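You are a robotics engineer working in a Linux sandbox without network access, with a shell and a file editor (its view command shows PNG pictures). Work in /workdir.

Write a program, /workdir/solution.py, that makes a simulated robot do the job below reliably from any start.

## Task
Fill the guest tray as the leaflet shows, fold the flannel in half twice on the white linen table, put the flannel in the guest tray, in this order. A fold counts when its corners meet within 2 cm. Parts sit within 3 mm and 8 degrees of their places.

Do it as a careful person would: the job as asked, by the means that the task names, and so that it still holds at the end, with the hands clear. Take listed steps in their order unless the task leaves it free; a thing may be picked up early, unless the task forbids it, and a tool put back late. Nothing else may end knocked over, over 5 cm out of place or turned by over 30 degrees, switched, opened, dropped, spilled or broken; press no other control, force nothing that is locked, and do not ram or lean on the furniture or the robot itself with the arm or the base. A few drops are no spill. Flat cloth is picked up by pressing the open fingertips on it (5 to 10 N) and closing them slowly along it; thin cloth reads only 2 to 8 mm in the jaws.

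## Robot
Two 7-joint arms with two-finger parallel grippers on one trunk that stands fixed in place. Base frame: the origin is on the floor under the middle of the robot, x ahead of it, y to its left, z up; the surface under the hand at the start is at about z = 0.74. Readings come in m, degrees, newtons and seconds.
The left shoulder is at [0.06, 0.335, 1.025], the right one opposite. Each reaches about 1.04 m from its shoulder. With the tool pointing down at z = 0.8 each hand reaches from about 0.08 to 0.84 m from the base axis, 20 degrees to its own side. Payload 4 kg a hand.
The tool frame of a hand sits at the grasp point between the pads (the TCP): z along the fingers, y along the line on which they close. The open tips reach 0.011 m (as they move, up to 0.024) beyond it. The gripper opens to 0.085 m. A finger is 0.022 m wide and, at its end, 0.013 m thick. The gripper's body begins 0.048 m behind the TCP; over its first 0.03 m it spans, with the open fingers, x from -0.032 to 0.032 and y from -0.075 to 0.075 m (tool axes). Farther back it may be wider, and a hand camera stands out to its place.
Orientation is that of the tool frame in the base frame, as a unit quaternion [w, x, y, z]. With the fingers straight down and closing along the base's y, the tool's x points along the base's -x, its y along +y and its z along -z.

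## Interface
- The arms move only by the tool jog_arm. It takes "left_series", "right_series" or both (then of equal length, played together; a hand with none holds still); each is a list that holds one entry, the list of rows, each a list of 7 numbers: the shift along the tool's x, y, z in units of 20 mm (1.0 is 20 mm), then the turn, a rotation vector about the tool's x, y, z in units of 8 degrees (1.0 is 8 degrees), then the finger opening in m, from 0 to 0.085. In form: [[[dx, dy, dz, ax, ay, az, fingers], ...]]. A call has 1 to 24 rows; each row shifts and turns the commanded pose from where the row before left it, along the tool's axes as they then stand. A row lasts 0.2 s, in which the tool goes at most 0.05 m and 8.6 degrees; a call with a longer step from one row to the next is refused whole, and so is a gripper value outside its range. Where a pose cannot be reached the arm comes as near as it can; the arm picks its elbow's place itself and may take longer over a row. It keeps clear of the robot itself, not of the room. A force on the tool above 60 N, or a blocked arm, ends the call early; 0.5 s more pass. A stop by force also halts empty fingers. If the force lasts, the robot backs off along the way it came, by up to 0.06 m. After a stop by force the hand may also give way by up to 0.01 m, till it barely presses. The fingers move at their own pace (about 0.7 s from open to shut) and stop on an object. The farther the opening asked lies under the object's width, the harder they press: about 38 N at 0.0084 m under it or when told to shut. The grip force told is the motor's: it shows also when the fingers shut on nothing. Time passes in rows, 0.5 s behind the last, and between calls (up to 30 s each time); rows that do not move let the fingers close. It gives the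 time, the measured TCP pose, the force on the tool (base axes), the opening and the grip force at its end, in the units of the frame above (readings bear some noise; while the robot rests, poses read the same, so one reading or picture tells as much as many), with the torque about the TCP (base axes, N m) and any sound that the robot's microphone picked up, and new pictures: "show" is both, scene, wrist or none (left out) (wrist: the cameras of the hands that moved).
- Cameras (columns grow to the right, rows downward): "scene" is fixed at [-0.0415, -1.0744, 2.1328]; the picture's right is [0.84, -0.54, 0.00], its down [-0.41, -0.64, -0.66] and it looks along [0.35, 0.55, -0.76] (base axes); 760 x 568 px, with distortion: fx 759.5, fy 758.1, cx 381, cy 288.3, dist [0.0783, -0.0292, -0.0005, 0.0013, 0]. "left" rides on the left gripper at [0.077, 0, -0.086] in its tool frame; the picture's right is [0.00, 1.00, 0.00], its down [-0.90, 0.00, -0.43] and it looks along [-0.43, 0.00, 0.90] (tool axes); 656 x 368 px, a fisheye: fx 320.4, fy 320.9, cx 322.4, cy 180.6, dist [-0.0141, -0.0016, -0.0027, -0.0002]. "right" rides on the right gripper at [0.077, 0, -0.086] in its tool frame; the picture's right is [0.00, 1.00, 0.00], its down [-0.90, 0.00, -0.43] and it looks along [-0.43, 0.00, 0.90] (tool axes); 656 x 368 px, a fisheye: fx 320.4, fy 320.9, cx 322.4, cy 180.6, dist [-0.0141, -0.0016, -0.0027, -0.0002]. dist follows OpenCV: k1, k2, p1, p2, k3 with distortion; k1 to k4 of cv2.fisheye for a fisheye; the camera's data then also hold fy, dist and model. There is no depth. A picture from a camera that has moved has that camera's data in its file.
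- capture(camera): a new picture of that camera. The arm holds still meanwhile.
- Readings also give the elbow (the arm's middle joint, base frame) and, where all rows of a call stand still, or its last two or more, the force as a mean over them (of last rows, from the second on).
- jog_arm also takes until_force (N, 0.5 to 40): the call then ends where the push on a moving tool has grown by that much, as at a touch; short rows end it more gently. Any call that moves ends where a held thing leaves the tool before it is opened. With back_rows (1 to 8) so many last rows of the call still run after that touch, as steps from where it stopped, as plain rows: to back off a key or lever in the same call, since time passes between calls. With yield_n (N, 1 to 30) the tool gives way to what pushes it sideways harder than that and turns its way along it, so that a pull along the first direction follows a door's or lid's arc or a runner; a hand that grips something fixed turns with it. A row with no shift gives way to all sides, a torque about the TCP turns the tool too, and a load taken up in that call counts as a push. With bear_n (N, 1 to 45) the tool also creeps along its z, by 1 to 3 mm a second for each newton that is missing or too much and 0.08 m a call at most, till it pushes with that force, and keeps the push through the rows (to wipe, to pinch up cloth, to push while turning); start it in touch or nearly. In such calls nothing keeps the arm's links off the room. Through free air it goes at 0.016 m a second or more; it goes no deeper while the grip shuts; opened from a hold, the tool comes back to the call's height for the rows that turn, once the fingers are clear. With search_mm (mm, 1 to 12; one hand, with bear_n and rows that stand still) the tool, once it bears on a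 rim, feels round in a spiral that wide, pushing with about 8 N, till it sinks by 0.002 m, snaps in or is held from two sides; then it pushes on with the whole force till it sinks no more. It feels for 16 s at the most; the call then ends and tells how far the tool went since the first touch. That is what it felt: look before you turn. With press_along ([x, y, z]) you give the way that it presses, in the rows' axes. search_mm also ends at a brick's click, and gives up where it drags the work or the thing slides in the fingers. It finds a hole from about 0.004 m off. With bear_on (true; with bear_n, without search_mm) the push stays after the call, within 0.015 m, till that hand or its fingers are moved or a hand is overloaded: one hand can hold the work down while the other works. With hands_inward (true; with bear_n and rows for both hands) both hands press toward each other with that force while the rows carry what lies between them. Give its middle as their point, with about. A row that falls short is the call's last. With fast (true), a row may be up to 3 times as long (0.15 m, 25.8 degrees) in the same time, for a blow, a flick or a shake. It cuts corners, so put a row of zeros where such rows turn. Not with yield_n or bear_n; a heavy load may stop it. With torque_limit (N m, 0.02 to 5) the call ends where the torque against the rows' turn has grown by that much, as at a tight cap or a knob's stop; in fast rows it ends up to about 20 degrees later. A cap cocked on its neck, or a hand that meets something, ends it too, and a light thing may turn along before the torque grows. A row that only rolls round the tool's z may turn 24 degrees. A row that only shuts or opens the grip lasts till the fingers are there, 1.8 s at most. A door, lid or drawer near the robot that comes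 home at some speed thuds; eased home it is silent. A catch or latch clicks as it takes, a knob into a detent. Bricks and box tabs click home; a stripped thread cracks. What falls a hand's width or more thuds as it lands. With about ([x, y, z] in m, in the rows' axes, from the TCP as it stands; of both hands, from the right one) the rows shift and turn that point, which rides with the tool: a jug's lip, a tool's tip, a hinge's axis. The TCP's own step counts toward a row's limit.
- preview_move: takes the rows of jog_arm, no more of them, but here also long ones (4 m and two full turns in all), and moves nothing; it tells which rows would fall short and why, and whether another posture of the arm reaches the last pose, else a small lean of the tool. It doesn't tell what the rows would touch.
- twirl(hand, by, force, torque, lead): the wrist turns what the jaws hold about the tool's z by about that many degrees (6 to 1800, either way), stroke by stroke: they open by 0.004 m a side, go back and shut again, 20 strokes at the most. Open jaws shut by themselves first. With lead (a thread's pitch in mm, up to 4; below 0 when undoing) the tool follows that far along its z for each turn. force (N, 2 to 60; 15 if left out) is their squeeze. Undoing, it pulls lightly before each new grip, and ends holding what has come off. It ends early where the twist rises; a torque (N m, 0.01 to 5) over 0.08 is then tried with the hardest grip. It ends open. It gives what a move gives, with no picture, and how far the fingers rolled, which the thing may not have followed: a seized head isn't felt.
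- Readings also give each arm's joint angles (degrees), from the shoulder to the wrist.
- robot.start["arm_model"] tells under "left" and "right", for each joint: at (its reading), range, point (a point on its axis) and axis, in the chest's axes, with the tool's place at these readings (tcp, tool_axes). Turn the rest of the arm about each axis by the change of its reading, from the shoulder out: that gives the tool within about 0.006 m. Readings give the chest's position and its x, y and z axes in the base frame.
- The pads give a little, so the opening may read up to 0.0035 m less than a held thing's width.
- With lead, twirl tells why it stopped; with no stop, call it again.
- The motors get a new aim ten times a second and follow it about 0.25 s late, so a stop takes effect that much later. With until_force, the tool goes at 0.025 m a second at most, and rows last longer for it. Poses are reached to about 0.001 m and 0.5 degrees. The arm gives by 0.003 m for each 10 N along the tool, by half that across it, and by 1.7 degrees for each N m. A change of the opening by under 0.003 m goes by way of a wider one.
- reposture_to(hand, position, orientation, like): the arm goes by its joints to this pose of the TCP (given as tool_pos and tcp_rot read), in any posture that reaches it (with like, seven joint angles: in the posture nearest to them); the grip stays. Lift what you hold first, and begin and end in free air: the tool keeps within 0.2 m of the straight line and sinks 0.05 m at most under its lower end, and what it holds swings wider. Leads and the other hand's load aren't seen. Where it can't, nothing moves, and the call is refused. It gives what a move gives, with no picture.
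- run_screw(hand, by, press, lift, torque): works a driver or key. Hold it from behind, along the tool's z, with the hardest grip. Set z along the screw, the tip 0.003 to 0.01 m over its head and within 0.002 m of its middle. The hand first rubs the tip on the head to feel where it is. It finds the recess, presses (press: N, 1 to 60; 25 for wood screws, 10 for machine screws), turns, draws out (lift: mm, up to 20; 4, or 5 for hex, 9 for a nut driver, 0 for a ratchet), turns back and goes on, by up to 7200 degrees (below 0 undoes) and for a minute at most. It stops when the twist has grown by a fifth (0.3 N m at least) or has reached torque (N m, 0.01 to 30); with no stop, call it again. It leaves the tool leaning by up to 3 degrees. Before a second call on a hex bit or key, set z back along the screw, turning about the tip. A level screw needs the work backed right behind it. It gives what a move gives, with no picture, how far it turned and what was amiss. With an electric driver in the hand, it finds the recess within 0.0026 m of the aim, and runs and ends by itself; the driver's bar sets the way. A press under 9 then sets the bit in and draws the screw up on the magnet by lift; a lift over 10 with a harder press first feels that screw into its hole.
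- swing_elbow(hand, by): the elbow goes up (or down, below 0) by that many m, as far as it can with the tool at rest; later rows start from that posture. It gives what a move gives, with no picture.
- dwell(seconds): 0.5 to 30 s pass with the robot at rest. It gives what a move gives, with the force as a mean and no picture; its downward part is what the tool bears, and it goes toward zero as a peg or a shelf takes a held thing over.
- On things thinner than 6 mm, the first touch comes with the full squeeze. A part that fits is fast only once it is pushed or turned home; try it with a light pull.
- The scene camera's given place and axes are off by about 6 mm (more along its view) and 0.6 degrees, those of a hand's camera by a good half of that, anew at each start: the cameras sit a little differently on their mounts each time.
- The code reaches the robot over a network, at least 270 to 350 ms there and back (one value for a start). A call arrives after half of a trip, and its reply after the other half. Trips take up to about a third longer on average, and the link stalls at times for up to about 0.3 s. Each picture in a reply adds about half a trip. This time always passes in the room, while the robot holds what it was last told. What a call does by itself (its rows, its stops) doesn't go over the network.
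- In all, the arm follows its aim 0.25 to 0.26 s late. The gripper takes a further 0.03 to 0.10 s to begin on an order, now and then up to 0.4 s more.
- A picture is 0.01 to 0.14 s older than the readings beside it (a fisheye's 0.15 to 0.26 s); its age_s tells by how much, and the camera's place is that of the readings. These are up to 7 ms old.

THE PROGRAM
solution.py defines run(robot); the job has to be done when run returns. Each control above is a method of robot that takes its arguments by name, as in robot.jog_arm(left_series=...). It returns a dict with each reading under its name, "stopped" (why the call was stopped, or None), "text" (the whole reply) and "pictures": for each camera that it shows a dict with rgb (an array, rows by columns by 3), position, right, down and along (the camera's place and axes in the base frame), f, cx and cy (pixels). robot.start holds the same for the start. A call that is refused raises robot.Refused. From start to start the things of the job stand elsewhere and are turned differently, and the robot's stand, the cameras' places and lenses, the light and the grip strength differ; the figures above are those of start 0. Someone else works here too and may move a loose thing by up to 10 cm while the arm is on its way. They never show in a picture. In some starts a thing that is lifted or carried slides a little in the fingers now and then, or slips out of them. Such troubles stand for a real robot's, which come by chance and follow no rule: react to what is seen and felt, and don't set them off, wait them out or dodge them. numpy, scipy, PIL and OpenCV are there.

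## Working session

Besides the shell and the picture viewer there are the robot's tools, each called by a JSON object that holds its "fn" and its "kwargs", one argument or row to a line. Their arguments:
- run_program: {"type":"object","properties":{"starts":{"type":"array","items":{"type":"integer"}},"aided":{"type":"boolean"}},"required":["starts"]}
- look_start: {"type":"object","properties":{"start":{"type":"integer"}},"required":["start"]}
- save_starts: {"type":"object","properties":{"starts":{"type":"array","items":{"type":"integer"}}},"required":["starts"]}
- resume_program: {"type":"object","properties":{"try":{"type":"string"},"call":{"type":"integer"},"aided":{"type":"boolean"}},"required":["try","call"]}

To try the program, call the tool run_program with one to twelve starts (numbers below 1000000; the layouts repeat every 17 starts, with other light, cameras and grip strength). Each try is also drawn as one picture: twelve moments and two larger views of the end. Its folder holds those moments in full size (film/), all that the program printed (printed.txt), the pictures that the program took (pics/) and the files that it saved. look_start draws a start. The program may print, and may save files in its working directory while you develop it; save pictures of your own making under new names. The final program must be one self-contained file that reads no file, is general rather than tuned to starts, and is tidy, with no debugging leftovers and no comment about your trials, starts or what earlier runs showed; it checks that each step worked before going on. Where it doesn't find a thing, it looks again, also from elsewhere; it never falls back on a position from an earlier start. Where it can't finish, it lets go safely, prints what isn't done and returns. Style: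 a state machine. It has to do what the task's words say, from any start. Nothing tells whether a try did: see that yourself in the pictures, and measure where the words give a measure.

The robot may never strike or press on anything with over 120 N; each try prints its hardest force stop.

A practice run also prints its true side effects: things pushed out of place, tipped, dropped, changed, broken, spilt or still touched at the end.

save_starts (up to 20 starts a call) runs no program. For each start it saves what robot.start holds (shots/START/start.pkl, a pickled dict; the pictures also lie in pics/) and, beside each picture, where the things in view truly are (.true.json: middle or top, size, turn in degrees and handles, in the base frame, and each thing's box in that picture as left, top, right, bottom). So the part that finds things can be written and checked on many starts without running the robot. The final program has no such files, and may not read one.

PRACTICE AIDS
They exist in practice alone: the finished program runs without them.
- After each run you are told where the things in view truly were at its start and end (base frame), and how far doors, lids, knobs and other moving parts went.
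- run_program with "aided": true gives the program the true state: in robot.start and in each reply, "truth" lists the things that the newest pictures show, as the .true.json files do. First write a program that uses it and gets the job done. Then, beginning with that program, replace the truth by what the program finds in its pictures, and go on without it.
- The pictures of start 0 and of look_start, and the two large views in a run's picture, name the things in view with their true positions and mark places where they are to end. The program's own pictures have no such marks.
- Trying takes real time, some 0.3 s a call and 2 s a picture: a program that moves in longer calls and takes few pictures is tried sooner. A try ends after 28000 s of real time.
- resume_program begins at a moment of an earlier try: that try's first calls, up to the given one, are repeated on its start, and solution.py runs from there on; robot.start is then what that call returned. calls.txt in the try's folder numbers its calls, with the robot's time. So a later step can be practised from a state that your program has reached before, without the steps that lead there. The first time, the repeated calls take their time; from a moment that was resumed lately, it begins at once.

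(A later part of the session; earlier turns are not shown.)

```bash
cd /workdir; cat dev/p1_geometry.py dev/p3_view.py dev/p5_cloth.py dev/p6_scene.py
```

```text
"""Fills the guest tray, folds the flannel twice and lays it into the tray.

Everything is found anew with the two hand cameras, which are first calibrated on
the tray.  Lengths are in metres and angles in degrees, in the base frame.
"""
from collections import Counter, namedtuple
from dataclasses import dataclass, field
from enum import Enum
from functools import cache, cached_property
from itertools import permutations, product

import cv2
import numpy as np
from scipy.spatial.transform import Rotation

# ---------------------------------------------------------------------------
# Geometry
# ---------------------------------------------------------------------------

TABLE = 0.74
UP = np.array([0.0, 0.0, 1.0])
SIDE = {"left": 1, "right": -1}
OTHER = {"left": "right", "right": "left"}


def rot(axis, degrees):
    c, s = np.cos(np.radians(degrees)), np.sin(np.radians(degrees))
    i, j = {"x": (1, 2), "y": (2, 0), "z": (0, 1)}[axis]
    turn = np.eye(3)
    turn[i, i], turn[i, j], turn[j, i], turn[j, j] = c, -s, s, c
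    return turn


def heading(degrees):
    return np.array([np.cos(np.radians(degrees)), np.sin(np.radians(degrees)), 0.0])


def azimuth(vector):
    return float(np.degrees(np.arctan2(vector[1], vector[0])))


def wrap(degrees, period=360.0):
    return (degrees + period / 2) % period - period / 2


def unit(vector):
    return vector / (np.linalg.norm(vector, axis=-1, keepdims=True) + 1e-12)


def on_table(xy, height=0.0):
    return np.array([xy[0], xy[1], TABLE + height])


class Pose:
    """A rigid placement: position p and rotation matrix R."""

    def __init__(self, p=(0, 0, 0), R=np.eye(3)):
        self.p, self.R = np.array(p, float), R

    def __call__(self, points):
        return np.asarray(points) @ self.R.T + self.p

    def __mul__(self, other):
        return Pose(self(other.p), self.R @ other.R)

    def inverse(self):
        return Pose(-self.p @ self.R, self.R.T)

    def shifted(self, shift):
        return Pose(self.p + shift, self.R)

    def raised(self, height):
        return self.shifted(UP * height)

    @property
    def yaw(self):
        return azimuth(self.R[:, 0])

    @property
    def lean(self):
        return float(np.degrees(np.arccos(np.clip(self.R[2, 2], -1, 1))))

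    def angle_to(self, other):
        cosine = (np.trace(self.R.T @ other.R) - 1) / 2
        return float(np.degrees(np.arccos(np.clip(cosine, -1, 1))))


def upright(xy, yaw=0.0, height=0.0):
    return Pose(on_table(xy, height), rot("z", yaw))


def pointing(facing, tilt=0.0, roll=0.0):
    """Tool rotation: fingers down, camera side towards the azimuth `facing`.

    `tilt` swings the fingers towards the camera side, `roll` to the left of it.
    """
    return rot("z", facing) @ rot("x", roll) @ rot("y", -tilt) @ np.diag([1.0, -1.0, -1.0])


# ---------------------------------------------------------------------------
# The things of the job
# ---------------------------------------------------------------------------

# An upright prism over a rounded rectangle; `wall` makes it hollow.
Prism = namedtuple("Prism", "half_x half_y corner top wall", defaults=[0.0])
# Where the pads take a part, in its frame: the height of their lowest corner, the
# place, the azimuths the hand may face (None: any), the width held and a price.
Grip = namedtuple("Grip", "low xy facings width price")
# What shows in pictures: the outline of a solid cloud or else a closed line, and how the
# tones inside it differ from those outside (None: in any way).
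Edge = namedtuple("Edge", "points solid contrast")
BRIGHTER = np.array([1.0, 0.0, 0.0])


def cylinder(radius, top, wall=0.0):
    return Prism(radius, radius, radius, top, wall)


def loop(half_x, half_y, corner, z, spacing=0.003):
    """Evenly spaced points round a rounded rectangle at the height z."""
    turn = np.radians(np.arange(0.5, 360, 1.0))
    rays = np.c_[np.cos(turn), np.sin(turn)]
    line = np.sign(rays) * [half_x - corner, half_y - corner] + corner * rays
    line = np.vstack([line, line[:1]])
    along = np.r_[0, np.cumsum(np.linalg.norm(np.diff(line, axis=0), axis=1))]
    at = np.linspace(0, along[-1], max(16, int(along[-1] / spacing)), endpoint=False)
    return np.c_[np.interp(at, along, line[:, 0]), np.interp(at, along, line[:, 1]), np.full(len(at), z)]


def circle(radius, z):
    return loop(radius, radius, radius, z, 0.002)


def lathe(*profile):
    return np.vstack([circle(radius, z) for radius, z in profile])


def round_rim(outer, inner, z, contrast):
    return [Edge(circle(outer, z), False, contrast), Edge(circle(inner, z), False, -contrast)]


@dataclass
class Part:
    name: str
    seat: tuple               # (u, v, z) of its foot in the tray's frame
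    depth: float              # how far its foot sinks under the mouth of its seat
    bodies: list              # convex point clouds that make it up, from the bottom up
    prisms: list              # what the hand has to keep clear of
    grips: list
    colour: str = ""          # empty for white parts, which show by their rims
    edges: list = None
    oblong: bool = False
    drop: float = 0.0         # it is let go this far over its seat
    pose: Pose = field(default=None, repr=False)

    def __post_init__(self):
        self.edges = self.edges or [Edge(cloud, True, None) for cloud in self.bodies]

    @property
    def height(self):
        return max(prism.top for prism in self.prisms)


def bottle(colour):
    return Part(f"{colour} bottle", (*RINGS[colour], TRAY_FLOOR), 0.012,
                [lathe((0.013, 0.0), (0.014, 0.002), (0.014, 0.059), (0.0125, 0.064), (0.009, 0.067)),
                 lathe((0.0095, 0.067), (0.0095, 0.079))],
                [cylinder(0.014, 0.065), cylinder(0.0095, 0.08)],
                [Grip(0.030, (0, 0), None, 0.028, 0.0), Grip(0.039, (0, 0), None, 0.028, 0.3)], colour)


def leaflet_steps():
    """The parts in the order of the leaflet's steps; within a step the order is free."""
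    jar = Part("jar", (0.1324, -0.0607, TRAY_FLOOR), 0.012,
               [lathe((0.023, 0.0), (0.024, 0.002), (0.024, 0.0455))], [cylinder(0.024, 0.046)],
               [Grip(0.017, (0, 0), None, 0.048, 0.0), Grip(0.026, (0, 0), None, 0.048, 0.3)],
               edges=round_rim(0.024, 0.0208, 0.0455, BRIGHTER))
    lid = Part("lid", (0.1324, -0.0607, 0.044), 0.008,
               [lathe((0.02, 0.0), (0.025, 0.007), (0.025, 0.014)), lathe((0.0085, 0.015), (0.0085, 0.029))],
               [cylinder(0.025, 0.015), cylinder(0.0085, 0.03)], [Grip(0.017, (0, 0), None, 0.017, 0.0)], "brown")
    tumbler = Part("tumbler", (0.0479, -0.0524, TRAY_FLOOR), 0.012,
                   [lathe((0.0255, 0.0), (0.0265, 0.002), (0.0283, 0.084))], [cylinder(0.0285, 0.085)],
                   [Grip(0.045, (0, 0), None, 0.056, 0.0), Grip(0.06, (0, 0), None, 0.056, 0.3)], "teal")
    dish = Part("dish", (0.048, 0.0404, TRAY_FLOOR), 0.012,
                [np.vstack([loop(0.043, 0.028, 0.009, z) for z in (0.002, 0.025)])],
                [Prism(0.043, 0.028, 0.009, 0.026, 0.004), Prism(0.043, 0.028, 0.009, 0.014)],
                [Grip(0.0145, (x, 0), (0, 180), 0.056, abs(x) * 30) for x in (0, -0.014, 0.014, -0.024, 0.024)]
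                + [Grip(0.0165, (x, y), (0, 180), 0.004, 0.8 + abs(x) * 30)
                   for x in (0, -0.015, 0.015) for y in (-0.026, 0.026)]
                + [Grip(0.0165, (x, 0), (90, -90), 0.004, 1.2) for x in (-0.041, 0.041)],
                edges=[Edge(loop(0.043, 0.028, 0.009, 0.025), False, BRIGHTER),
                       Edge(loop(0.039, 0.024, 0.005, 0.025), False, -BRIGHTER)], oblong=True)
    soap = Part("soap", (0.048, 0.0404, 0.02), 0.012,
                [np.vstack([loop(0.028 - inset, 0.018 - inset, 0.007 - inset, z) for inset, z in
                            ((0.0045, 0.0), (0.0015, 0.002), (0, 0.006), (0, 0.016), (0.0015, 0.02), (0.0045, 0.022))])],
                [Prism(0.028, 0.018, 0.007, 0.022)],
                [Grip(0.009, (x, 0), (0, 180), 0.036, abs(x) * 40) for x in (0, -0.012, 0.012)]
                + [Grip(0.009, (0, 0), (90, -90), 0.056, 0.2)], "pink", oblong=True, drop=0.0045)
    return [[bottle(colour) for colour in RINGS], [jar], [lid], [tumbler], [dish], [soap]]


# The tray's frame: u runs from the flannel's compartment to the pockets, v to the left.
TRAY_HALF = np.array([0.18, 0.1])
TRAY_FLOOR = 0.006
WALL = 0.097                  # the v of the long walls
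COMPARTMENT = np.array([-0.081, 0.0, TRAY_FLOOR])
RINGS = {"orange": (0.1502, 0.0706), "green": (0.1501, 0.002), "blue": (0.1079, 0.0362)}
TRAY_BODY = np.vstack([loop(*TRAY_HALF, 0.006, z) for z in (0.002, 0.0267)])
TRAY_EDGES = ([Edge(TRAY_BODY, True, np.array([-0.3, 1.0, 2.0]))]
              + [edge._replace(points=edge.points + [*RINGS[colour], 0])
                 for colour, contrast in (("green", (0, -3.0, 0)), ("blue", (0, -1.0, -1.5)))
                 for edge in round_rim(0.0195, 0.0161, 0.0186, np.array(contrast))])
TRAY_PRISMS = [((0, 0, 0), Prism(0.18, 0.1, 0.006, 0.028, 0.006)),
               ((0, 0, 0), Prism(0.18, 0.1, 0.006, TRAY_FLOOR)),
               ((0.093, 0, 0), Prism(0.081, 0.094, 0.0, 0.018))]
LEAFLET_FOOT = 0.46           # the leaflet stands at least this far behind the table's edge
LEAFLET_SLOPE = 0.55          # and leans back by this much for each metre of height


# ---------------------------------------------------------------------------
# Pictures
# ---------------------------------------------------------------------------

# Hue, its spread, the least saturation and the greatest brightness.
COLOURS = {"wood": (63, 8, 0.3, 2.0), "yellow": (77, 6, 0.42, 2.0), "orange": (55, 12, 0.42, 2.0),
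           "brown": (46, 13, 0.16, 0.55), "pink": (26, 16, 0.12, 2.0), "green": (156, 22, 0.14, 2.0),
           "teal": (-151, 14, 0.3, 2.0), "blue": (-115, 16, 0.2, 2.0)}


def gaze(target, facing, distance, slant=0.0):
    """The tool pose whose camera looks at `target`; `slant` swings the look towards `facing`."""
    R = pointing(facing, np.degrees(np.arcsin(-CAMERA_AXIS[0])) + slant)
    return Pose(np.asarray(target) - R @ (distance * CAMERA_AXIS + CAMERA), R)


class Camera:
    """What is learnt about one hand camera: how it sits on its mount, and its colour cast."""

    def __init__(self):
        self.mount = np.zeros(6)
        self.white = None


def nudge(step):
    """The small motion given by a shift and a rotation vector."""
    return Pose(step[:3], Rotation.from_rotvec(step[3:]).as_matrix())


class Sheet:
    """A raster on the table: rows run along x, columns along y."""

    def __init__(self, low, high, cell):
        self.low, self.cell = np.array(low[:2]), cell
        self.xy = np.stack(np.meshgrid(*(np.arange(a, b, cell) for a, b in zip(low[:2], high[:2])), indexing="ij"), -1)

    def points(self, height):
        return np.dstack([self.xy, np.full(self.xy.shape[:2], TABLE + height)])

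    def lay(self, views, image_of, height):
        """The views' images as they fall on the plane at `height`, averaged, and where any is seen."""
        total, count = np.zeros((2, *self.xy.shape[:2]), np.float32)
        for view in views:
            pixels = view.project(self.points(height))
            seen = view.sees(pixels)
            total += seen * view.sample(image_of(view).astype(np.float32), pixels)
            count += seen
        return total / np.maximum(count, 1), count > 0

    def stencil(self, prism, yaw, reach):
        """The distance from the prism's side for the cells around a middle one."""
        ticks = np.arange(-int(reach / self.cell), int(reach / self.cell) + 1) * self.cell
        cells = np.stack(np.meshgrid(ticks, ticks, [-1.0], indexing="ij"), -1)[:, :, 0]
        return distance_to(prism._replace(wall=0.0), cells @ rot("z", yaw))


class View:
    """One picture of a hand camera."""

    def __init__(self, picture, camera, tool, opening):
        self.rgb, self.camera, self.tool = np.asarray(picture["rgb"]), camera, tool
        # The place that comes with the picture is offset against the tool's reading, which the hand goes by.
        self.given = Pose(tool(CAMERA), np.array([picture[k] for k in ("right", "down", "along")]).T)
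        self.focal = np.array([picture["f"], picture["fy"]])
        self.centre = np.array([picture["cx"], picture["cy"]])
        self.warp = np.r_[np.asarray(picture["dist"])[::-1], 1.0]
        self.opening = opening
        self.clear = self.clear_of_hand()
        self.tones = self.balanced()

    @property
    def pose(self):
        return self.given * nudge(self.camera.mount)

    def project(self, points, mount=None):
        pose = self.pose if mount is None else self.given * nudge(mount)
        local = pose.inverse()(points)
        radius = np.hypot(local[..., 0], local[..., 1]) + 1e-12
        angle = np.arctan2(radius, local[..., 2])
        bent = angle * np.polyval(self.warp, np.minimum(angle, 1.3) ** 2)
        return local[..., :2] * (bent / radius)[..., None] * self.focal + self.centre

    def silhouette(self, clouds, grow=0):
        """The pixels covered by convex clouds of points."""
        mask = np.zeros(self.rgb.shape[:2], np.uint8)
        for cloud in clouds:
            cv2.fillConvexPoly(mask, cv2.convexHull(np.round(self.project(cloud)).astype(np.int32)), 1)
        return cv2.dilate(mask, np.ones((2 * grow + 1,) * 2, np.uint8)) > 0

    def clear_of_hand(self):
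        """The pixels that show the room rather than the hand or the lens's rim."""
        y, tip = self.opening / 2, tip_reach(self.opening)
        clouds = [self.tool(list(product(*box))) for box in hand_boxes(self.opening)[:6]]
        clouds.append(self.tool(list(product((-0.02, 0.02), (-0.035, 0.035), (-0.052, -0.07)))))
        for side in (-1, 1):
            link = [(x, side * at, z) for x in (-0.019, 0.019) for at, z in
                    ((y, tip - 0.044), (y + 0.014, tip - 0.044), (0.006, -0.077), (0.02, -0.077))]
            clouds.append(self.tool(link))
        rows, columns = np.indices(self.rgb.shape[:2])
        inside = np.hypot(columns - self.centre[0], rows - self.centre[1]) < 315
        inside[:3] = inside[-3:] = False
        return inside & ~self.silhouette(clouds, 4 if self.camera.mount.any() else 14)

    def balanced(self):
        """Brightness, red against green and yellow against blue, with the table's white as (1, 0, 0)."""
        smooth = cv2.GaussianBlur(self.rgb.astype(np.float32), (0, 0), 0.7)
        if self.camera.white is None:
            pixels = self.project(Sheet((0.45, -0.5), (0.78, 0.6), 0.01).points(0.0))
            colours = self.sample(smooth, pixels[self.sees(pixels)])
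            white = np.median(colours[colours[:, 2] >= np.percentile(colours[:, 2], 70)], axis=0)
            self.camera.white = white / white.mean()
        red, green, blue = cv2.split(smooth / self.camera.white)
        level = max(10.0, np.percentile(np.maximum(red, green)[self.clear], 75))
        return np.dstack([(red + green + blue) / 3, red - green, (red + green) / 2 - blue]) / np.float32(level)

    @cached_property
    def colours(self):
        """Hue, saturation and brightness of each pixel."""
        light, reddish, yellowish = cv2.split(cv2.GaussianBlur(self.tones, (0, 0), 1.0))
        return np.degrees(np.arctan2(yellowish, reddish)), np.hypot(reddish, yellowish) / (light + 0.04), light

    def coloured(self, name):
        """The pixels that have the named colour."""
        hue, saturation, light = self.colours
        middle, spread, least, brightest = COLOURS[name]
        return (np.abs(wrap(hue - middle)) < spread) & (saturation > least) & (light < brightest)

    def sample(self, image, pixels):
        flat = pixels.reshape(-1, 2).astype(np.float32)
        padded = np.resize(flat, (-(-len(flat) // 1024), 1024, 2))
        values = cv2.remap(image, padded[..., 0], padded[..., 1], cv2.INTER_LINEAR)
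        return values.reshape(-1, *image.shape[2:])[:len(flat)].reshape(pixels.shape[:-1] + image.shape[2:])

    def sees(self, pixels, mask=None):
        return self.sample((self.clear if mask is None else mask).astype(np.uint8), pixels) > 0


# ---------------------------------------------------------------------------
# Seeing the flannel
# ---------------------------------------------------------------------------

FLANNEL, LAYER = 0.267, 0.0033
HEM_INSET = 0.018             # the fingers take a hem this far from its corners


def flannel_outline(views, region, others, height):
    """The flannel's outline on the plane at `height`, anticlockwise; None if it isn't seen.

    `others` are clouds that are not part of it and may hide it.
    """
    sheet = Sheet(*region, 0.0015)
    least, hits = np.full(sheet.xy.shape[:2], np.inf), False
    for view in views:
        pixels = view.project(sheet.points(height))
        seen = view.sees(pixels, view.clear & ~view.silhouette(others, 2))
        tones = view.sample(view.tones, pixels)
        least = np.where(seen, np.minimum(least, tones[..., 2] / (tones[..., 0] + 0.1)), least)
        hits = hits | seen & view.sees(pixels, view.coloured("yellow"))
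    least[np.isinf(least)] = 0
    if np.sum(hits) * sheet.cell ** 2 < 0.004:
        return None
    mask = (least > 0.55 * np.median(least[hits])).astype(np.uint8)
    _, labels = cv2.connectedComponents(cv2.morphologyEx(mask, cv2.MORPH_OPEN, np.ones((3, 3), np.uint8)))
    patch = labels == np.argmax(np.bincount(labels[hits], labels[hits] > 0))
    cells = max(cv2.findContours(patch.astype(np.uint8), cv2.RETR_EXTERNAL, cv2.CHAIN_APPROX_NONE)[0], key=len)[:, 0]
    line = sheet.xy[cells[:, 1], cells[:, 0]]
    return line if cv2.contourArea(line.astype(np.float32), oriented=True) > 0 else line[::-1]


def leftward(vector):
    """The unit vector a quarter turn to the left of a vector in the plane."""
    return unit(vector[..., ::-1] * [-1, 1])


def nearest_hem(outline):
    """The corners (right and left) at the ends of the stretch that looks most like a hem facing the robot."""
    back, ahead = (unit(np.roll(outline, shift, axis=0) - outline) for shift in (18, -18))
    angles = np.degrees(np.arccos(np.sum(back * ahead, axis=1)))
    hull = cv2.convexHull(outline.astype(np.float32), returnPoints=False)[:, 0]
    corners = [i for i in hull if angles[i] <= min(angles[j] for j in hull
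                                                   if np.linalg.norm(outline[i] - outline[j]) < 0.03)]

    def price(right, left):
        chord = outline[right] - outline[left]
        stretch = np.roll(outline, -left, axis=0)[:(right - left) % len(outline) + 1]
        bulge = np.abs((stretch - outline[left]) @ leftward(chord)).max()
        return ((max(angles[right], 90) + max(angles[left], 90)) / 40 + bulge / 0.02
                + abs(np.linalg.norm(chord) - FLANNEL) / 0.04 + (azimuth(leftward(chord)) / 50) ** 2)

    right, left = min(permutations(corners, 2), key=lambda pair: price(*pair))
    return {"right": outline[right], "left": outline[left]}


def hem_spot(outline, corner, along, inward):
    """The point of a hem next to its corner at which a fingertip just inside of it is well on the flannel."""
    local = (outline - corner) @ np.array([along, inward]).T
    for inset in np.arange(HEM_INSET, 0.05, 0.002):
        offsets = local[np.abs(local[:, 0] - inset) < 0.004, 1]
        spot = corner + inset * along + np.median(offsets[offsets < offsets.min() + 0.008]) * inward
        pad = spot - PAD_HALF * along + (HEM.bite + 0.006) * inward
        if cv2.pointPolygonTest(outline.astype(np.float32), tuple(pad), True) > 0.004:
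            break
    return spot


class Quad:
    """The four straight sides that fit an outline: near, right, far and left, as the robot sees them."""

    def __init__(self, outline):
        corners = cv2.boxPoints(cv2.minAreaRect(outline.astype(np.float32))).astype(float)
        corners = corners[np.argsort([azimuth(corner - corners.mean(0)) for corner in corners])]
        corners = np.roll(corners, -np.argmin((corners + np.roll(corners, -1, axis=0))[:, 0]), axis=0)
        for _ in range(3):
            normals = leftward(np.roll(corners, -1, axis=0) - corners)
            side_of = np.argmin(np.abs(np.einsum("nsk,sk->ns", outline[:, None] - corners, normals)), axis=1)
            lines = [cv2.fitLine(np.vstack([outline[side_of == s], corners[s], corners[(s + 1) % 4]]).astype(np.float32)
                                 * 1000, cv2.DIST_HUBER, 0, 0.01, 0.01)[:, 0] for s in range(4)]
            lines = [np.cross([x / 1000, y / 1000, 1], [dx, dy, 0]) for dx, dy, x, y in lines]
            meetings = np.cross(np.roll(lines, 1, axis=0), lines)
            corners = meetings[:, :2] / meetings[:, 2:]
        self.corners = corners          # near left, near right, far right, far left
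        self.centre = corners.mean(0)
        self.sides = np.linalg.norm(np.roll(corners, -1, axis=0) - corners, axis=1)
        self.yaw = azimuth(corners[2] + corners[3] - corners[0] - corners[1])
        self.tips = outline[np.argmax(outline @ unit(corners - self.centre).T, axis=0)]
        self.bluntness = np.linalg.norm(self.tips - corners, axis=1).max()
        self.raggedness = max(abs(cv2.pointPolygonTest(corners.astype(np.float32), tuple(point), True))
                              for point in outline)


# ---------------------------------------------------------------------------
# What is known of the table
# ---------------------------------------------------------------------------

class Setback(Exception):
    """A step did not turn out as it should."""


class Scene:
    """The places of the table's edge, the tray, the parts and the flannel, kept up to date from views."""

    def __init__(self):
        self.edge = None
        self.tray = None
        self.flannel = None
        self.steps = leaflet_steps()
        self.parts = {part.name: part for step in self.steps for part in step}
        self.seated = set()

    def seats(self, part):
        """The poses in which a part is in its place; the lid and the soap go by what holds them."""
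        seat = self.tray * Pose(part.seat, rot("z", 90))
        holder = self.holder(part)
        if holder:
            seat = seat.shifted((holder.pose.p - self.tray(holder.seat)) * [1, 1, 0] * (0.5 if part.drop else 1))
        return [seat, seat * Pose(R=rot("z", 180))] if part.oblong else [seat]

    def holder(self, part):
        return next((other for other in self.parts.values() if other.name in self.seated
                     and other.seat[:2] == part.seat[:2] and other.seat[2] < part.seat[2]), None)

    def over_tray(self, point):
        return bool(np.all(np.abs(self.tray.inverse()(point)[:2]) < TRAY_HALF))

    def clouds(self, views=None, behind=None):
        """The parts' bodies; with `behind`, only those that may hide that part in the views."""
        def in_front(part):
            middle, other = (p.pose((0, 0, p.height / 2)) for p in (part, behind))
            return any(np.linalg.norm(middle - view.pose.p) < np.linalg.norm(other - view.pose.p) for view in views)

        return [part.pose(cloud) for part in self.parts.values() if part.pose and part is not behind
                and (behind is None or in_front(part)) for cloud in part.bodies]

    def clutter(self, moving=None):
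        clutter = Clutter(self.edge)
        for offset, prism in TRAY_PRISMS:
            clutter.add(self.tray * Pose(offset), [prism], 0.002 if prism.wall else 0.008)
        for part in self.parts.values():
            if part.pose and part is not moving:
                clutter.add(part.pose, part.prisms, 0.008 if moving and part is self.holder(moving) else 0.0)
        return clutter

    def move_tray(self, pose):
        """Notes a new pose of the tray; what is in it has gone along."""
        for part in self.parts.values():
            if self.tray and part.pose and self.over_tray(part.pose.p):
                part.pose = pose * self.tray.inverse() * part.pose
        self.tray = pose

    def find_tray(self, views):
        guesses = spot_tray(views)
        if self.seated and guesses:
            guesses = [min(guesses, key=self.tray.angle_to)]
        matches = [fit(views, TRAY_EDGES, guess, TURNING, (14, 8, 4)) for guess in guesses]
        if not matches:
            raise Setback("the tray is not in sight")
        self.move_tray(max(matches, key=lambda match: match.share).pose)

    def check_tray(self, views, others=()):
        """Fits the tray anew; the others are what may hide it besides the parts."""
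        match = fit(views, TRAY_EDGES, self.tray, TURNING, (8, 4, 2.5, 2), self.clouds() + list(others))
        if match.share < 0.55 and match.count > 30:
            raise Setback("the tray is not where it was")
        if match.count > 120:
            self.move_tray(match.pose)

    def check_part(self, views, part):
        """Fits a part anew near its known place and tells whether it is there."""
        match = confirm(views, part, part.pose, self.clouds(views, part))
        part.pose = match.pose if match else part.pose
        return match is not None

    def find_part(self, views, part):
        """Looks for a part all over the table; its pose is None if it isn't seen."""
        part.pose = None
        region = ((self.edge, WORKSPACE[0][1]), (self.edge + 0.66, self.tray.p[1] + 0.1))
        others = self.clouds() + [self.tray(TRAY_BODY)]
        matches = [confirm(views, part, pose) for pose in spot_part(views, part, region, others)]
        best = max(filter(None, matches), key=lambda match: match.share, default=None)
        part.pose = best and best.pose

    def find_flannel(self, views, height=LAYER):
        """Notes the flannel's outline on the table and tells whether it is seen."""
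        region = ((self.edge + 0.01, WORKSPACE[0][1]), (self.edge + 0.5, WORKSPACE[1][1]))
        outline = flannel_outline(views, region, self.clouds() + [self.tray(TRAY_BODY)], height)
        self.flannel = self.flannel if outline is None else outline
        return outline is not None
```

```bash
cd /workdir; cat dev/p7_motion.py dev/p8_job.py dev/x_log.py dev/x_cloth.py dev/x_resume.py dev/build.sh dev/brief.sh
```

```text
# ---------------------------------------------------------------------------
# Moving
# ---------------------------------------------------------------------------

PARK = {hand: Pose((0.42, 0.5 * side, 1.02), pointing(0)) for hand, side in SIDE.items()}


class Arms:
    """The robot's controls, in terms of poses."""

    def __init__(self, robot):
        self.robot, self.reply = robot, robot.start
        self.cameras = {hand: Camera() for hand in SIDE}
        self.opening = {hand: min(WIDE, self.gap(hand)) for hand in SIDE}

    def tool(self, hand):
        w, x, y, z = self.reply[f"{hand}_tcp_rot"]
        return Pose(self.reply[f"{hand}_tool_pos"], Rotation.from_quat([x, y, z, w]).as_matrix())

    def gap(self, hand):
        return self.reply[f"{hand}_finger_gap"]

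    def joints(self, hand):
        return self.reply[f"{hand}_joint angles"]

    def view(self, hand):
        return View(self.reply["pictures"][hand], self.cameras[hand], self.tool(hand), self.gap(hand))

    def wrench(self, hand):
        return np.array([self.reply[f"{hand}_contact_force"], self.reply[f"{hand}_wrist_torque"]])

    def call(self, control, **arguments):
        self.reply = getattr(self.robot, control)(**arguments)

    def follow(self, ways, step=0.04, still=0, look=False, **options):
        """Moves the hands together through their waypoints and tells whether they got to the end.

        A waypoint is a pose, or a pose and the opening to have on the way to it.
        """
        poses = {hand: self.tool(hand) for hand in ways}
        rows = {hand: [] for hand in ways}
        for points in zip(*ways.values()):
            legs = {}
            for hand, point in zip(ways, points):
                goal, opening = point if isinstance(point, tuple) else (point, self.opening[hand])
                legs[hand] = (goal.p - poses[hand].p, Rotation.from_matrix(poses[hand].R.T @ goal.R).as_rotvec())
                self.opening[hand] = opening
            count = max(1, *(int(np.ceil(max(np.linalg.norm(shift) / step, np.linalg.norm(turn) / np.radians(8))))
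                             for shift, turn in legs.values()))
            for (hand, (shift, turn)), _ in product(legs.items(), range(count)):
                local = np.r_[poses[hand].R.T @ shift, turn] / count
                poses[hand] = poses[hand] * nudge(local)
                rows[hand].append(([*(local[:3] / 0.02), *(np.degrees(local[3:]) / 8), self.opening[hand]], poses[hand]))
        for hand in ways:
            rows[hand] += [([0] * 6 + [self.opening[hand]], poses[hand])] * max(still, 3 * look)
        total = len(rows[hand])
        calls = np.array_split(np.arange(total), -(-total // 24))
        for call in calls:
            series = {f"{hand}_series": [[[float(v) for v in rows[hand][i][0]] for i in call]] for hand in ways}
            if look and call is calls[-1]:
                series["show"] = "wrist"
            aims = {hand: rows[hand][call[-1]][1] for hand in ways}
            self.call("jog_arm", **series, **options)
            astray = any(np.linalg.norm(self.tool(hand).p - aim.p) > 0.012 or self.tool(hand).angle_to(aim) > 4
                         for hand, aim in aims.items())
            if self.reply["stopped"] or (astray and "bear_n" not in options):
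                return False
        return True

    def move(self, ways, **options):
        if not self.follow(ways, **options):
            raise Setback(self.reply["stopped"] or "an arm fell short")

    def touch(self, hand, goal, force=3.0, step=0.01):
        """Moves slowly towards `goal` and tells whether something was met on the way."""
        return not self.follow({hand: [goal]}, step=step, until_force=force)

    def grip(self, hand, opening, still=2, look=False):
        self.follow({hand: [(self.tool(hand), opening)]}, still=still, look=look)

    def bear(self, hand, force, way):
        """Lowers the hand, by `way` or so, till it bears down with `force`."""
        tool = self.tool(hand)
        self.move({hand: [tool]}, still=3 + int(way / 0.003), bear_n=force, press_along=(-tool.R[2]).tolist())

    def way_to(self, hand, goal, floor=0.0):
        """Waypoints to `goal` that keep the TCP at the height `floor` or above on the way."""
        start = self.tool(hand)
        high = [pose.raised(max(0.0, floor - pose.p[2])) for pose in (start, goal)]
        q = self.joints(hand)
        way = sweep(hand, *high, wrist_roll=q[6] + q[4] * np.cos(np.radians(q[5])))
        return high[:1] * bool(floor > start.p[2]) + way + [goal] * bool(floor > goal.p[2])

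    def travel(self, goals, floor=CRUISE + 0.035, opening=None, look=False):
        """Takes the hands to their goals through free air, mending an arm's posture if need be."""
        ways = {hand: self.way_to(hand, goal, floor) for hand, goal in goals.items()}
        length = max(map(len, ways.values()))
        ways = {hand: [(pose, self.opening[hand] if opening is None else opening)
                       for pose in way + way[-1:] * (length - len(way))] for hand, way in ways.items()}
        arrived = self.follow(ways, look=look)
        if self.reply["stopped"]:
            raise Setback(self.reply["stopped"])
        if any([self.mend_posture(hand, goal, floor, arrived) for hand, goal in goals.items()]) or not arrived:
            self.follow({hand: [goal] for hand, goal in goals.items()}, still=2)
            self.move({hand: [goal] for hand, goal in goals.items()}, look=look)

    def poised(self, hand):
        """Whether the elbow is up and no joint is wound near to its end."""
        return bool(np.all(np.abs(self.joints(hand)) < (110, 180, 65, 180, 125, 180, 165)))

    def mend_posture(self, hand, goal, floor, arrived):
        """Raises a drooping elbow and unwinds a twisted arm; tells whether the arm was moved."""
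        if arrived and self.poised(hand):
            return False
        self.call("swing_elbow", hand=hand, by=0.4)
        self.grip(hand, self.opening[hand], still=3)
        if self.poised(hand) and (arrived or self.follow({hand: self.way_to(hand, goal, floor)})):
            return True
        high = goal.raised(max(0.0, floor + 0.05 - goal.p[2]))
        self.follow({hand: [self.tool(hand).raised(max(0.0, floor + 0.05 - self.tool(hand).p[2]))]})
        x, y, z, w = Rotation.from_matrix(high.R).as_quat()
        try:
            self.call("reposture_to", hand=hand, position=high.p.tolist(), orientation=[w, x, y, z],
                      like=posture(hand, high)[0].tolist())
        except self.robot.Refused as refusal:
            raise Setback(f"the {hand} arm cannot get there ({refusal})")
        return True


# ---------------------------------------------------------------------------
# The job
# ---------------------------------------------------------------------------

State = Enum("State", "SURVEY CHOOSE PICK PLACE SEARCH ASSESS SPREAD UNFOLD FETCH FOLD_ONCE FOLD_AGAIN STOW INSPECT DONE")

# Where each hand looks first (place, facing, slant), and where else the right one can look for parts.
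OVERVIEW = [{"right": ((0.62, -0.16), 90, 0), "left": ((0.62, 0.26), -90, 0)},
            {"right": ((0.62, -0.42), 90, -5), "left": ((0.56, 0.15), 0, 0)}]
LOOKOUTS = [((0.52, -0.42), 0, 0), ((0.5, -0.52), -80, 0), ((0.78, -0.35), 0, 15), ((0.58, -0.12), 10, 0)]
RIM_ROUNDING = 0.0035         # a part that rests on the rim of its seat has sunk by less than this
SQUEEZE = 0.009               # the fingers are told to close this much more than a part is wide


class Looking:
    """Finds things and keeps the scene up to date."""

    def __init__(self, robot):
        self.arms, self.scene = Arms(robot), Scene()

    def look_from(self, goals):
        self.arms.travel(goals, opening=WIDE, look=True)
        return [self.arms.view(hand) for hand in goals]

    def overlook(self, outlooks):
        return self.look_from({hand: gaze(on_table(xy), facing, 0.44, slant)
                               for hand, (xy, facing, slant) in outlooks.items()})

    def park(self, hand):
        if np.linalg.norm(self.arms.tool(hand).p - PARK[hand].p) > 0.02:
            self.arms.travel({hand: PARK[hand]})

    def tray_views(self, hand):
        """Close views of the tray from different sides and at different slants."""
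        target = self.scene.tray((0.02, 0.0, 0.02))
        radial = azimuth(target - shoulder(hand))
        views = []
        for turn, slant in ((-70, -20), (0, 20), (70, -20)):
            options = {(t, s): gaze(target, radial + (turn + t) * SIDE[hand], 0.28, slant + s)
                       for t in (-20, 0, 20) for s in (0, 10, 20, 30)}
            best = min(options, key=lambda key: strain(hand, options[key]) + abs(key[0]) / 100 + key[1] / 30)
            views += self.look_from({hand: options[best]})
        return views

    def survey(self):
        arms, scene = self.arms, self.scene
        views = [view for outlooks in OVERVIEW for view in self.overlook(outlooks)]
        scene.find_tray(views)
        views += self.overlook({"right": LOOKOUTS[0]})
        views += self.tray_views("left")
        self.park("left")
        views += self.tray_views("right")
        scene.edge = find_table_edge(views)
        for hand in SIDE:
            own = [view for view in views if view.camera is arms.cameras[hand]]
            match = fit(own, TRAY_EDGES, scene.tray, TURNING + [0, 0, 0.0005, 0, 0, 0], (20, 14, 8, 5, 3, 2, 2),
                        calibrate=True)
            if match.share < 0.7 or scene.edge is None:
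                raise Setback("the pictures of the tray do not agree")
        scene.move_tray(match.pose)
        scene.find_flannel(views[:4])
        views = own
        for part in scene.parts.values():
            scene.find_part(views[:4], part)
        return State.CHOOSE if all(part.pose for part in scene.parts.values()) else State.SEARCH

    def search(self):
        """Looks over the table till every part is found again."""
        scene = self.scene
        self.park("left")
        views, loose = [], [part for part in scene.parts.values() if part.name not in scene.seated]
        for outlook in [outlooks["right"] for outlooks in OVERVIEW] + LOOKOUTS:
            views += self.overlook({"right": outlook})
            for part in loose[:]:
                if not (part.pose and scene.check_part(views, part)) and len(views) > 1:
                    scene.find_part(views, part)
                    if part.pose:
                        loose.remove(part)
                elif part.pose and len(views) > 1:
                    loose.remove(part)
            if not loose:
                return State.CHOOSE
        raise Setback("not found: " + ", ".join(part.name for part in loose))


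class Filling(Looking):
    """The steps that bring the parts to their seats."""

    part = carry = hold = source = None

    def best_carry(self, part, source, goals, clutter, hands):
        carries = [plan_carry(hand, part, source, goals, clutter) for hand in hands]
        return min(filter(None, carries), key=lambda carry: carry.price, default=None)

    def choose(self):
        """Plans the next part's way to its seat, by a stop in the empty compartment if need be."""
        scene = self.scene
        waiting = next(filter(None, ([p for p in step if p.name not in scene.seated] for step in scene.steps)), None)
        if not waiting:
            return State.ASSESS
        self.part = part = max(waiting, key=lambda p: (scene.over_tray(p.pose.p),
                                                       np.linalg.norm(scene.tray(p.seat) - shoulder("right"))))
        clutter, seats = scene.clutter(part), scene.seats(part)
        in_tray = scene.over_tray(part.pose.p)
        self.carry = self.best_carry(part, part.pose, seats, clutter, SIDE if in_tray else ["right"])
        if not in_tray and (self.carry is None or self.carry.price > 3):
            stops = [scene.tray * Pose(COMPARTMENT, rot("z", yaw)) for yaw in ((90, -90) if part.oblong else (0,))]
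            first = plan_carry("right", part, part.pose, stops, clutter)
            second = first and self.best_carry(part, first.seat, seats, clutter, SIDE)
            if second and (self.carry is None or max(first.price, second.price) + 1 < self.carry.price):
                self.carry = first
        if self.carry is None:
            raise Setback("no way to take it")
        return State.PICK

    def pick(self):
        arms, scene, part, carry = self.arms, self.scene, self.part, self.carry
        hand, width, planned = carry.hand, carry.grip.width, part.pose
        self.park(OTHER[hand])
        views = self.look_from({hand: aloft(carry.pick, planned)})
        if not scene.check_part(views, part):
            raise Setback(f"the {part.name} is not where it was")
        if np.linalg.norm(part.pose.p - planned.p) > 0.006 or part.pose.angle_to(planned) > 5:
            return State.CHOOSE
        self.hold, self.source = carry.pick.inverse() * planned, part.pose
        tool = part.pose * self.hold.inverse()
        arms.move({hand: [(aloft(tool, part.pose), min(WIDE, width + PICK_PLAY))]})
        if arms.touch(hand, tool):
            raise Setback(f"the fingers met something on the way to the {part.name}")
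        arms.move({hand: [tool]})
        arms.grip(hand, max(0.0, width - SQUEEZE))
        if not self.holding():
            raise Setback(f"the fingers did not close on the {part.name}")
        arms.move({hand: [aloft(tool, part.pose)]})
        return State.PLACE

    def holding(self):
        width = self.carry.grip.width
        return max(0.001, width - 0.005) < self.arms.gap(self.carry.hand) < width + 0.004

    def place(self):
        arms, scene, part, carry = self.arms, self.scene, self.part, self.carry
        hand, seat = carry.hand, scene.tray.inverse() * carry.seat
        final = np.linalg.norm(seat.p - part.seat) < 0.01
        part.pose = None
        arms.travel({hand: aloft(carry.place, carry.seat)}, look=True)
        if not self.holding():
            raise Setback(f"the {part.name} has left the fingers")
        view = arms.view(hand)
        scene.check_tray([view], [(view.tool * self.hold)(cloud) for cloud in part.bodies])
        seat = scene.tray * seat
        if final and not part.drop:
            self.insert(seat)
        else:
            self.set_down(seat, part.drop * final)
        self.release(seat)
        view = arms.view(hand)
        scene.check_tray([view])
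        if not scene.check_part([view], part):
            raise Setback(f"the {part.name} is not where it was put")
        if final:
            scene.seated.add(part.name)
        return State.CHOOSE

    def set_down(self, pose, drop=0.0):
        """Lowers the held part till it stands at `pose`, or hangs `drop` over it."""
        hand, tool = self.carry.hand, pose * self.hold.inverse()
        if self.arms.touch(hand, tool.raised(0.012)):
            raise Setback(f"something is in the way of the {self.part.name}")
        self.arms.touch(hand, tool.raised(drop or -0.003), step=0.003)

    def insert(self, seat):
        """Sets the held part into its seat; where it lands on the rim, the torque tells which way to shift."""
        arms, hand, depth, tool = self.arms, self.carry.hand, self.part.depth, seat * self.hold.inverse()
        if arms.touch(hand, tool.raised(depth + 0.008)):
            raise Setback(f"something is in the way of the {self.part.name}")
        for _ in range(6):
            arms.move({hand: [tool.raised(depth + 0.007)]}, still=1)
            idle = arms.wrench(hand)
            arms.bear(hand, 7, depth + 0.007)
            now = arms.tool(hand)
            if now.p[2] - tool.p[2] < depth - RIM_ROUNDING:
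                return
            force, torque = arms.wrench(hand) - idle
            torque -= np.cross((now * self.hold).p - now.p, force)
            arms.move({hand: [now.raised(0.008)]})
            tool = tool.shifted(0.0015 * unit(np.cross(torque, UP)))
        raise Setback(f"the {self.part.name} does not go in")

    def release(self, pose):
        """Lets go of the part, which stands at `pose`, and looks down at it."""
        arms, hand = self.arms, self.carry.hand
        tool = arms.tool(hand)
        arms.move({hand: [tool.raised(0.002), (tool.raised(0.002), self.carry.grip.width + PLACE_PLAY)]}, still=2)
        self.part.pose = pose
        arms.move({hand: [tool.raised(0.04), aloft(tool, pose)]}, step=0.02)
        arms.grip(hand, WIDE, look=True)

    def put_back(self):
        """Returns the held part to where it was taken from."""
        self.arms.travel({self.carry.hand: aloft(self.source * self.hold.inverse(), self.source)})
        self.set_down(self.source)
        self.release(self.source)


# ---- development logging (not part of the final program) ----
import pickle, sys, time, traceback
LOG = open('log.txt', 'w'); REC = []; CUR = {}
def L(*a):
    print('%6.1f' % CUR['job'].arms.reply['t'], *a, file=LOG, flush=True)
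def ps(P): return None if P is None else (P.p, P.R)
def mm(v): return '[' + ' '.join('%.1f' % (x * 1e3) for x in v) + ']'
def dg(R): return '[' + ' '.join('%.1f' % x for x in np.degrees(Rotation.from_matrix(R).as_rotvec())) + ']'
_view = Arms.view
def view(self, hand):
    v = _view(self, hand); j = CUR['job']; v.n = len(REC)
    REC.append(dict(hand=hand, pic={k: x for k, x in self.reply['pictures'][hand].items()}, p=v.tool.p, R=v.tool.R, gap=v.opening, t=self.reply['t'],
                    tag=sys._getframe(1).f_code.co_name + '<' + sys._getframe(2).f_code.co_name, state=CUR.get('state'), part=j.part and j.part.name, hold=ps(j.hold), tray=ps(j.scene.tray),
                    poses={n: ps(p.pose) for n, p in j.scene.parts.items()}, truth=self.reply.get('truth'), flannel=j.scene.flannel, folds=j.folds, call=CUR['calls']))
    L('view', v.n, hand, 'call', CUR['calls']); return v
Arms.view = view
_call = Arms.call
def call(self, control, **k):
    _call(self, control, **k); CUR['calls'] += 1; reply = self.reply; hands = [h for h in SIDE if h + '_series' in k or k.get('hand') == h]
    if control != 'jog_arm': L('  ' + control)
    if reply['stopped'] or any(np.linalg.norm(reply[h + '_contact_force']) > 2.5 for h in hands) or 'short' in reply['text']:
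        L('  call', CUR['calls'], (reply['stopped'] or '').split('hand): ')[-1][:28], *['%s %s F%s T%s gap %.1f' % (h[0], mm(self.tool(h).p), list(map(float, reply[h + '_contact_force'])), list(map(float, reply[h + '_wrist_torque'])), self.gap(h) * 1e3) for h in hands])
    TEXT.write('--- %d\n%s\n' % (CUR['calls'], reply['text']))
TEXT = open('texts.txt', 'w'); Arms.call = call
_fit = fit
def fit(views, edges, pose, play, *a, **k):
    m = _fit(views, edges, pose, play, *a, **k); who = sys._getframe(1).f_code.co_name
    if who == 'confirm': who = sys._getframe(2).f_code.co_name
    if who not in ('find_part', '<listcomp>'):
        fr = k.get('frame') or Pose(pose.p)
        d = fr.inverse() * m.pose * pose.inverse() * fr
        name = 'tray' if edges is TRAY_EDGES else next((n for n, p in CUR['job'].scene.parts.items() if p.edges is edges), '?')
        L('  fit', who, name, [getattr(v, 'n', None) for v in views], 'share %.2f n %d' % (m.share, m.count), 'd', mm(d.p), dg(d.R))
    return m
def traced(name):
    f = getattr(Job, name)
    def g(self, *a):
        CUR['state'] = name; L(name.upper(), 'call', CUR['calls'])
        try: r = f(self, *a)
        except Setback as e:
            L('SETBACK', e); raise
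        if name == 'assess':
            q = self.quad; L('  quad', self.folds, mm(q.centre), mm(q.sides), 'yaw %.1f blunt %.1f ragged %.1f area %.2f' % (q.yaw, q.bluntness * 1e3, q.raggedness * 1e3, cv2.contourArea(self.scene.flannel.astype(np.float32)) / FLANNEL ** 2), r.name)
        if name == 'choose' and r is State.PICK:
            c = self.carry; L('  plan', self.part.name, c.hand, 'price %.1f tilt %.0f' % (c.price, 180 - c.pick.lean), 'w', c.grip.width, c.grip.xy, 'facing %.0f>%.0f' % (facing_of(c.pick), facing_of(c.place)), 'from', mm(self.part.pose.p), 'to', mm(c.seat.p))
        return r
    setattr(Job, name, g)
for s in State:
    if hasattr(Job, s.name.lower()): traced(s.name.lower())
_pinch = Job.pinch
def pinch(self, hand, *a, **k):
    try: _pinch(self, hand, *a, **k)
    finally: L('  pinch', hand, 'gap %.1f' % (self.arms.gap(hand) * 1e3), 'tip', mm(self.arms.tool(hand)((0, 0, .024))))
Job.pinch = pinch
def run(robot):
    j = CUR['job'] = Job(robot); CUR['calls'] = 0
    try: globals().get('dev_run', Job.run)(j)
    except Exception as e:
        traceback.print_exc(file=LOG); LOG.flush(); print('EXC', repr(e)[:150])
    finally:
        for r in REC: r['pic']['rgb'] = cv2.imencode('.png', np.asarray(r['pic']['rgb']))[1]
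        pickle.dump(dict(views=REC, cams={h: (c.mount, c.white) for h, c in j.arms.cameras.items()}, tray=ps(j.scene.tray), edge=j.scene.edge), open('rec.pkl', 'wb'))
def dev_run(job):
    job.survey(); job.run(State.ASSESS)
def restore(job, run, call):
    d = pickle.load(open(f'/workdir/runs/{run}/rec.pkl', 'rb')); r = [r for r in d['views'] if r['call'] <= call][-1]
    for h in SIDE: job.arms.cameras[h].mount, job.arms.cameras[h].white = d['cams'][h]
    S = job.scene; S.edge = d['edge']; S.tray = Pose(*r['tray']); S.flannel = r.get('flannel'); job.folds = r.get('folds', 0)
    for k, p in r['poses'].items():
        S.parts[k].pose = p and Pose(*p)
        if p and np.linalg.norm(p[0] - S.tray(S.parts[k].seat)) < 0.005: S.seated.add(k)
def snap(job, *hands):
    job.arms.follow({h: [job.arms.tool(h)] for h in hands}, look=True)
    return [job.arms.view(h) for h in hands]
cd /workdir && cat dev/p[1-9]_*.py > dev/sol.py && cat dev/sol.py $1 > solution.py && python3 dev/lint.py solution.py
r=$1; shift
for s in "$@"; do echo -n "== $s: "; grep "quad\|pinch \|variant\|SETBACK\|FETCH\|UNFOLD\|sweep\|Error\|Setback" runs/${r}_start$s/log.txt | awk '{ if ($2=="pinch") printf "%s%s ", substr($3,1,1), $5; else if ($2=="quad") {gsub(/[\[\]]/,""); if ($3==0) printf "q0(a%s r%.0f) ", $17, $15; else printf "q%s(%.0f %.0f %.0f %.0f r%.0f) ", $3,$6,$7,$8,$9,$15} else if ($2=="sweep") printf "\n%s\n",$0; else if ($2=="UNFOLD"||$2=="FETCH") printf "\n  %s ",$2; else printf "%s %s %s %s %s %s | ", $2,$3,$4,$5,$6,$7 }'; echo; done
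```

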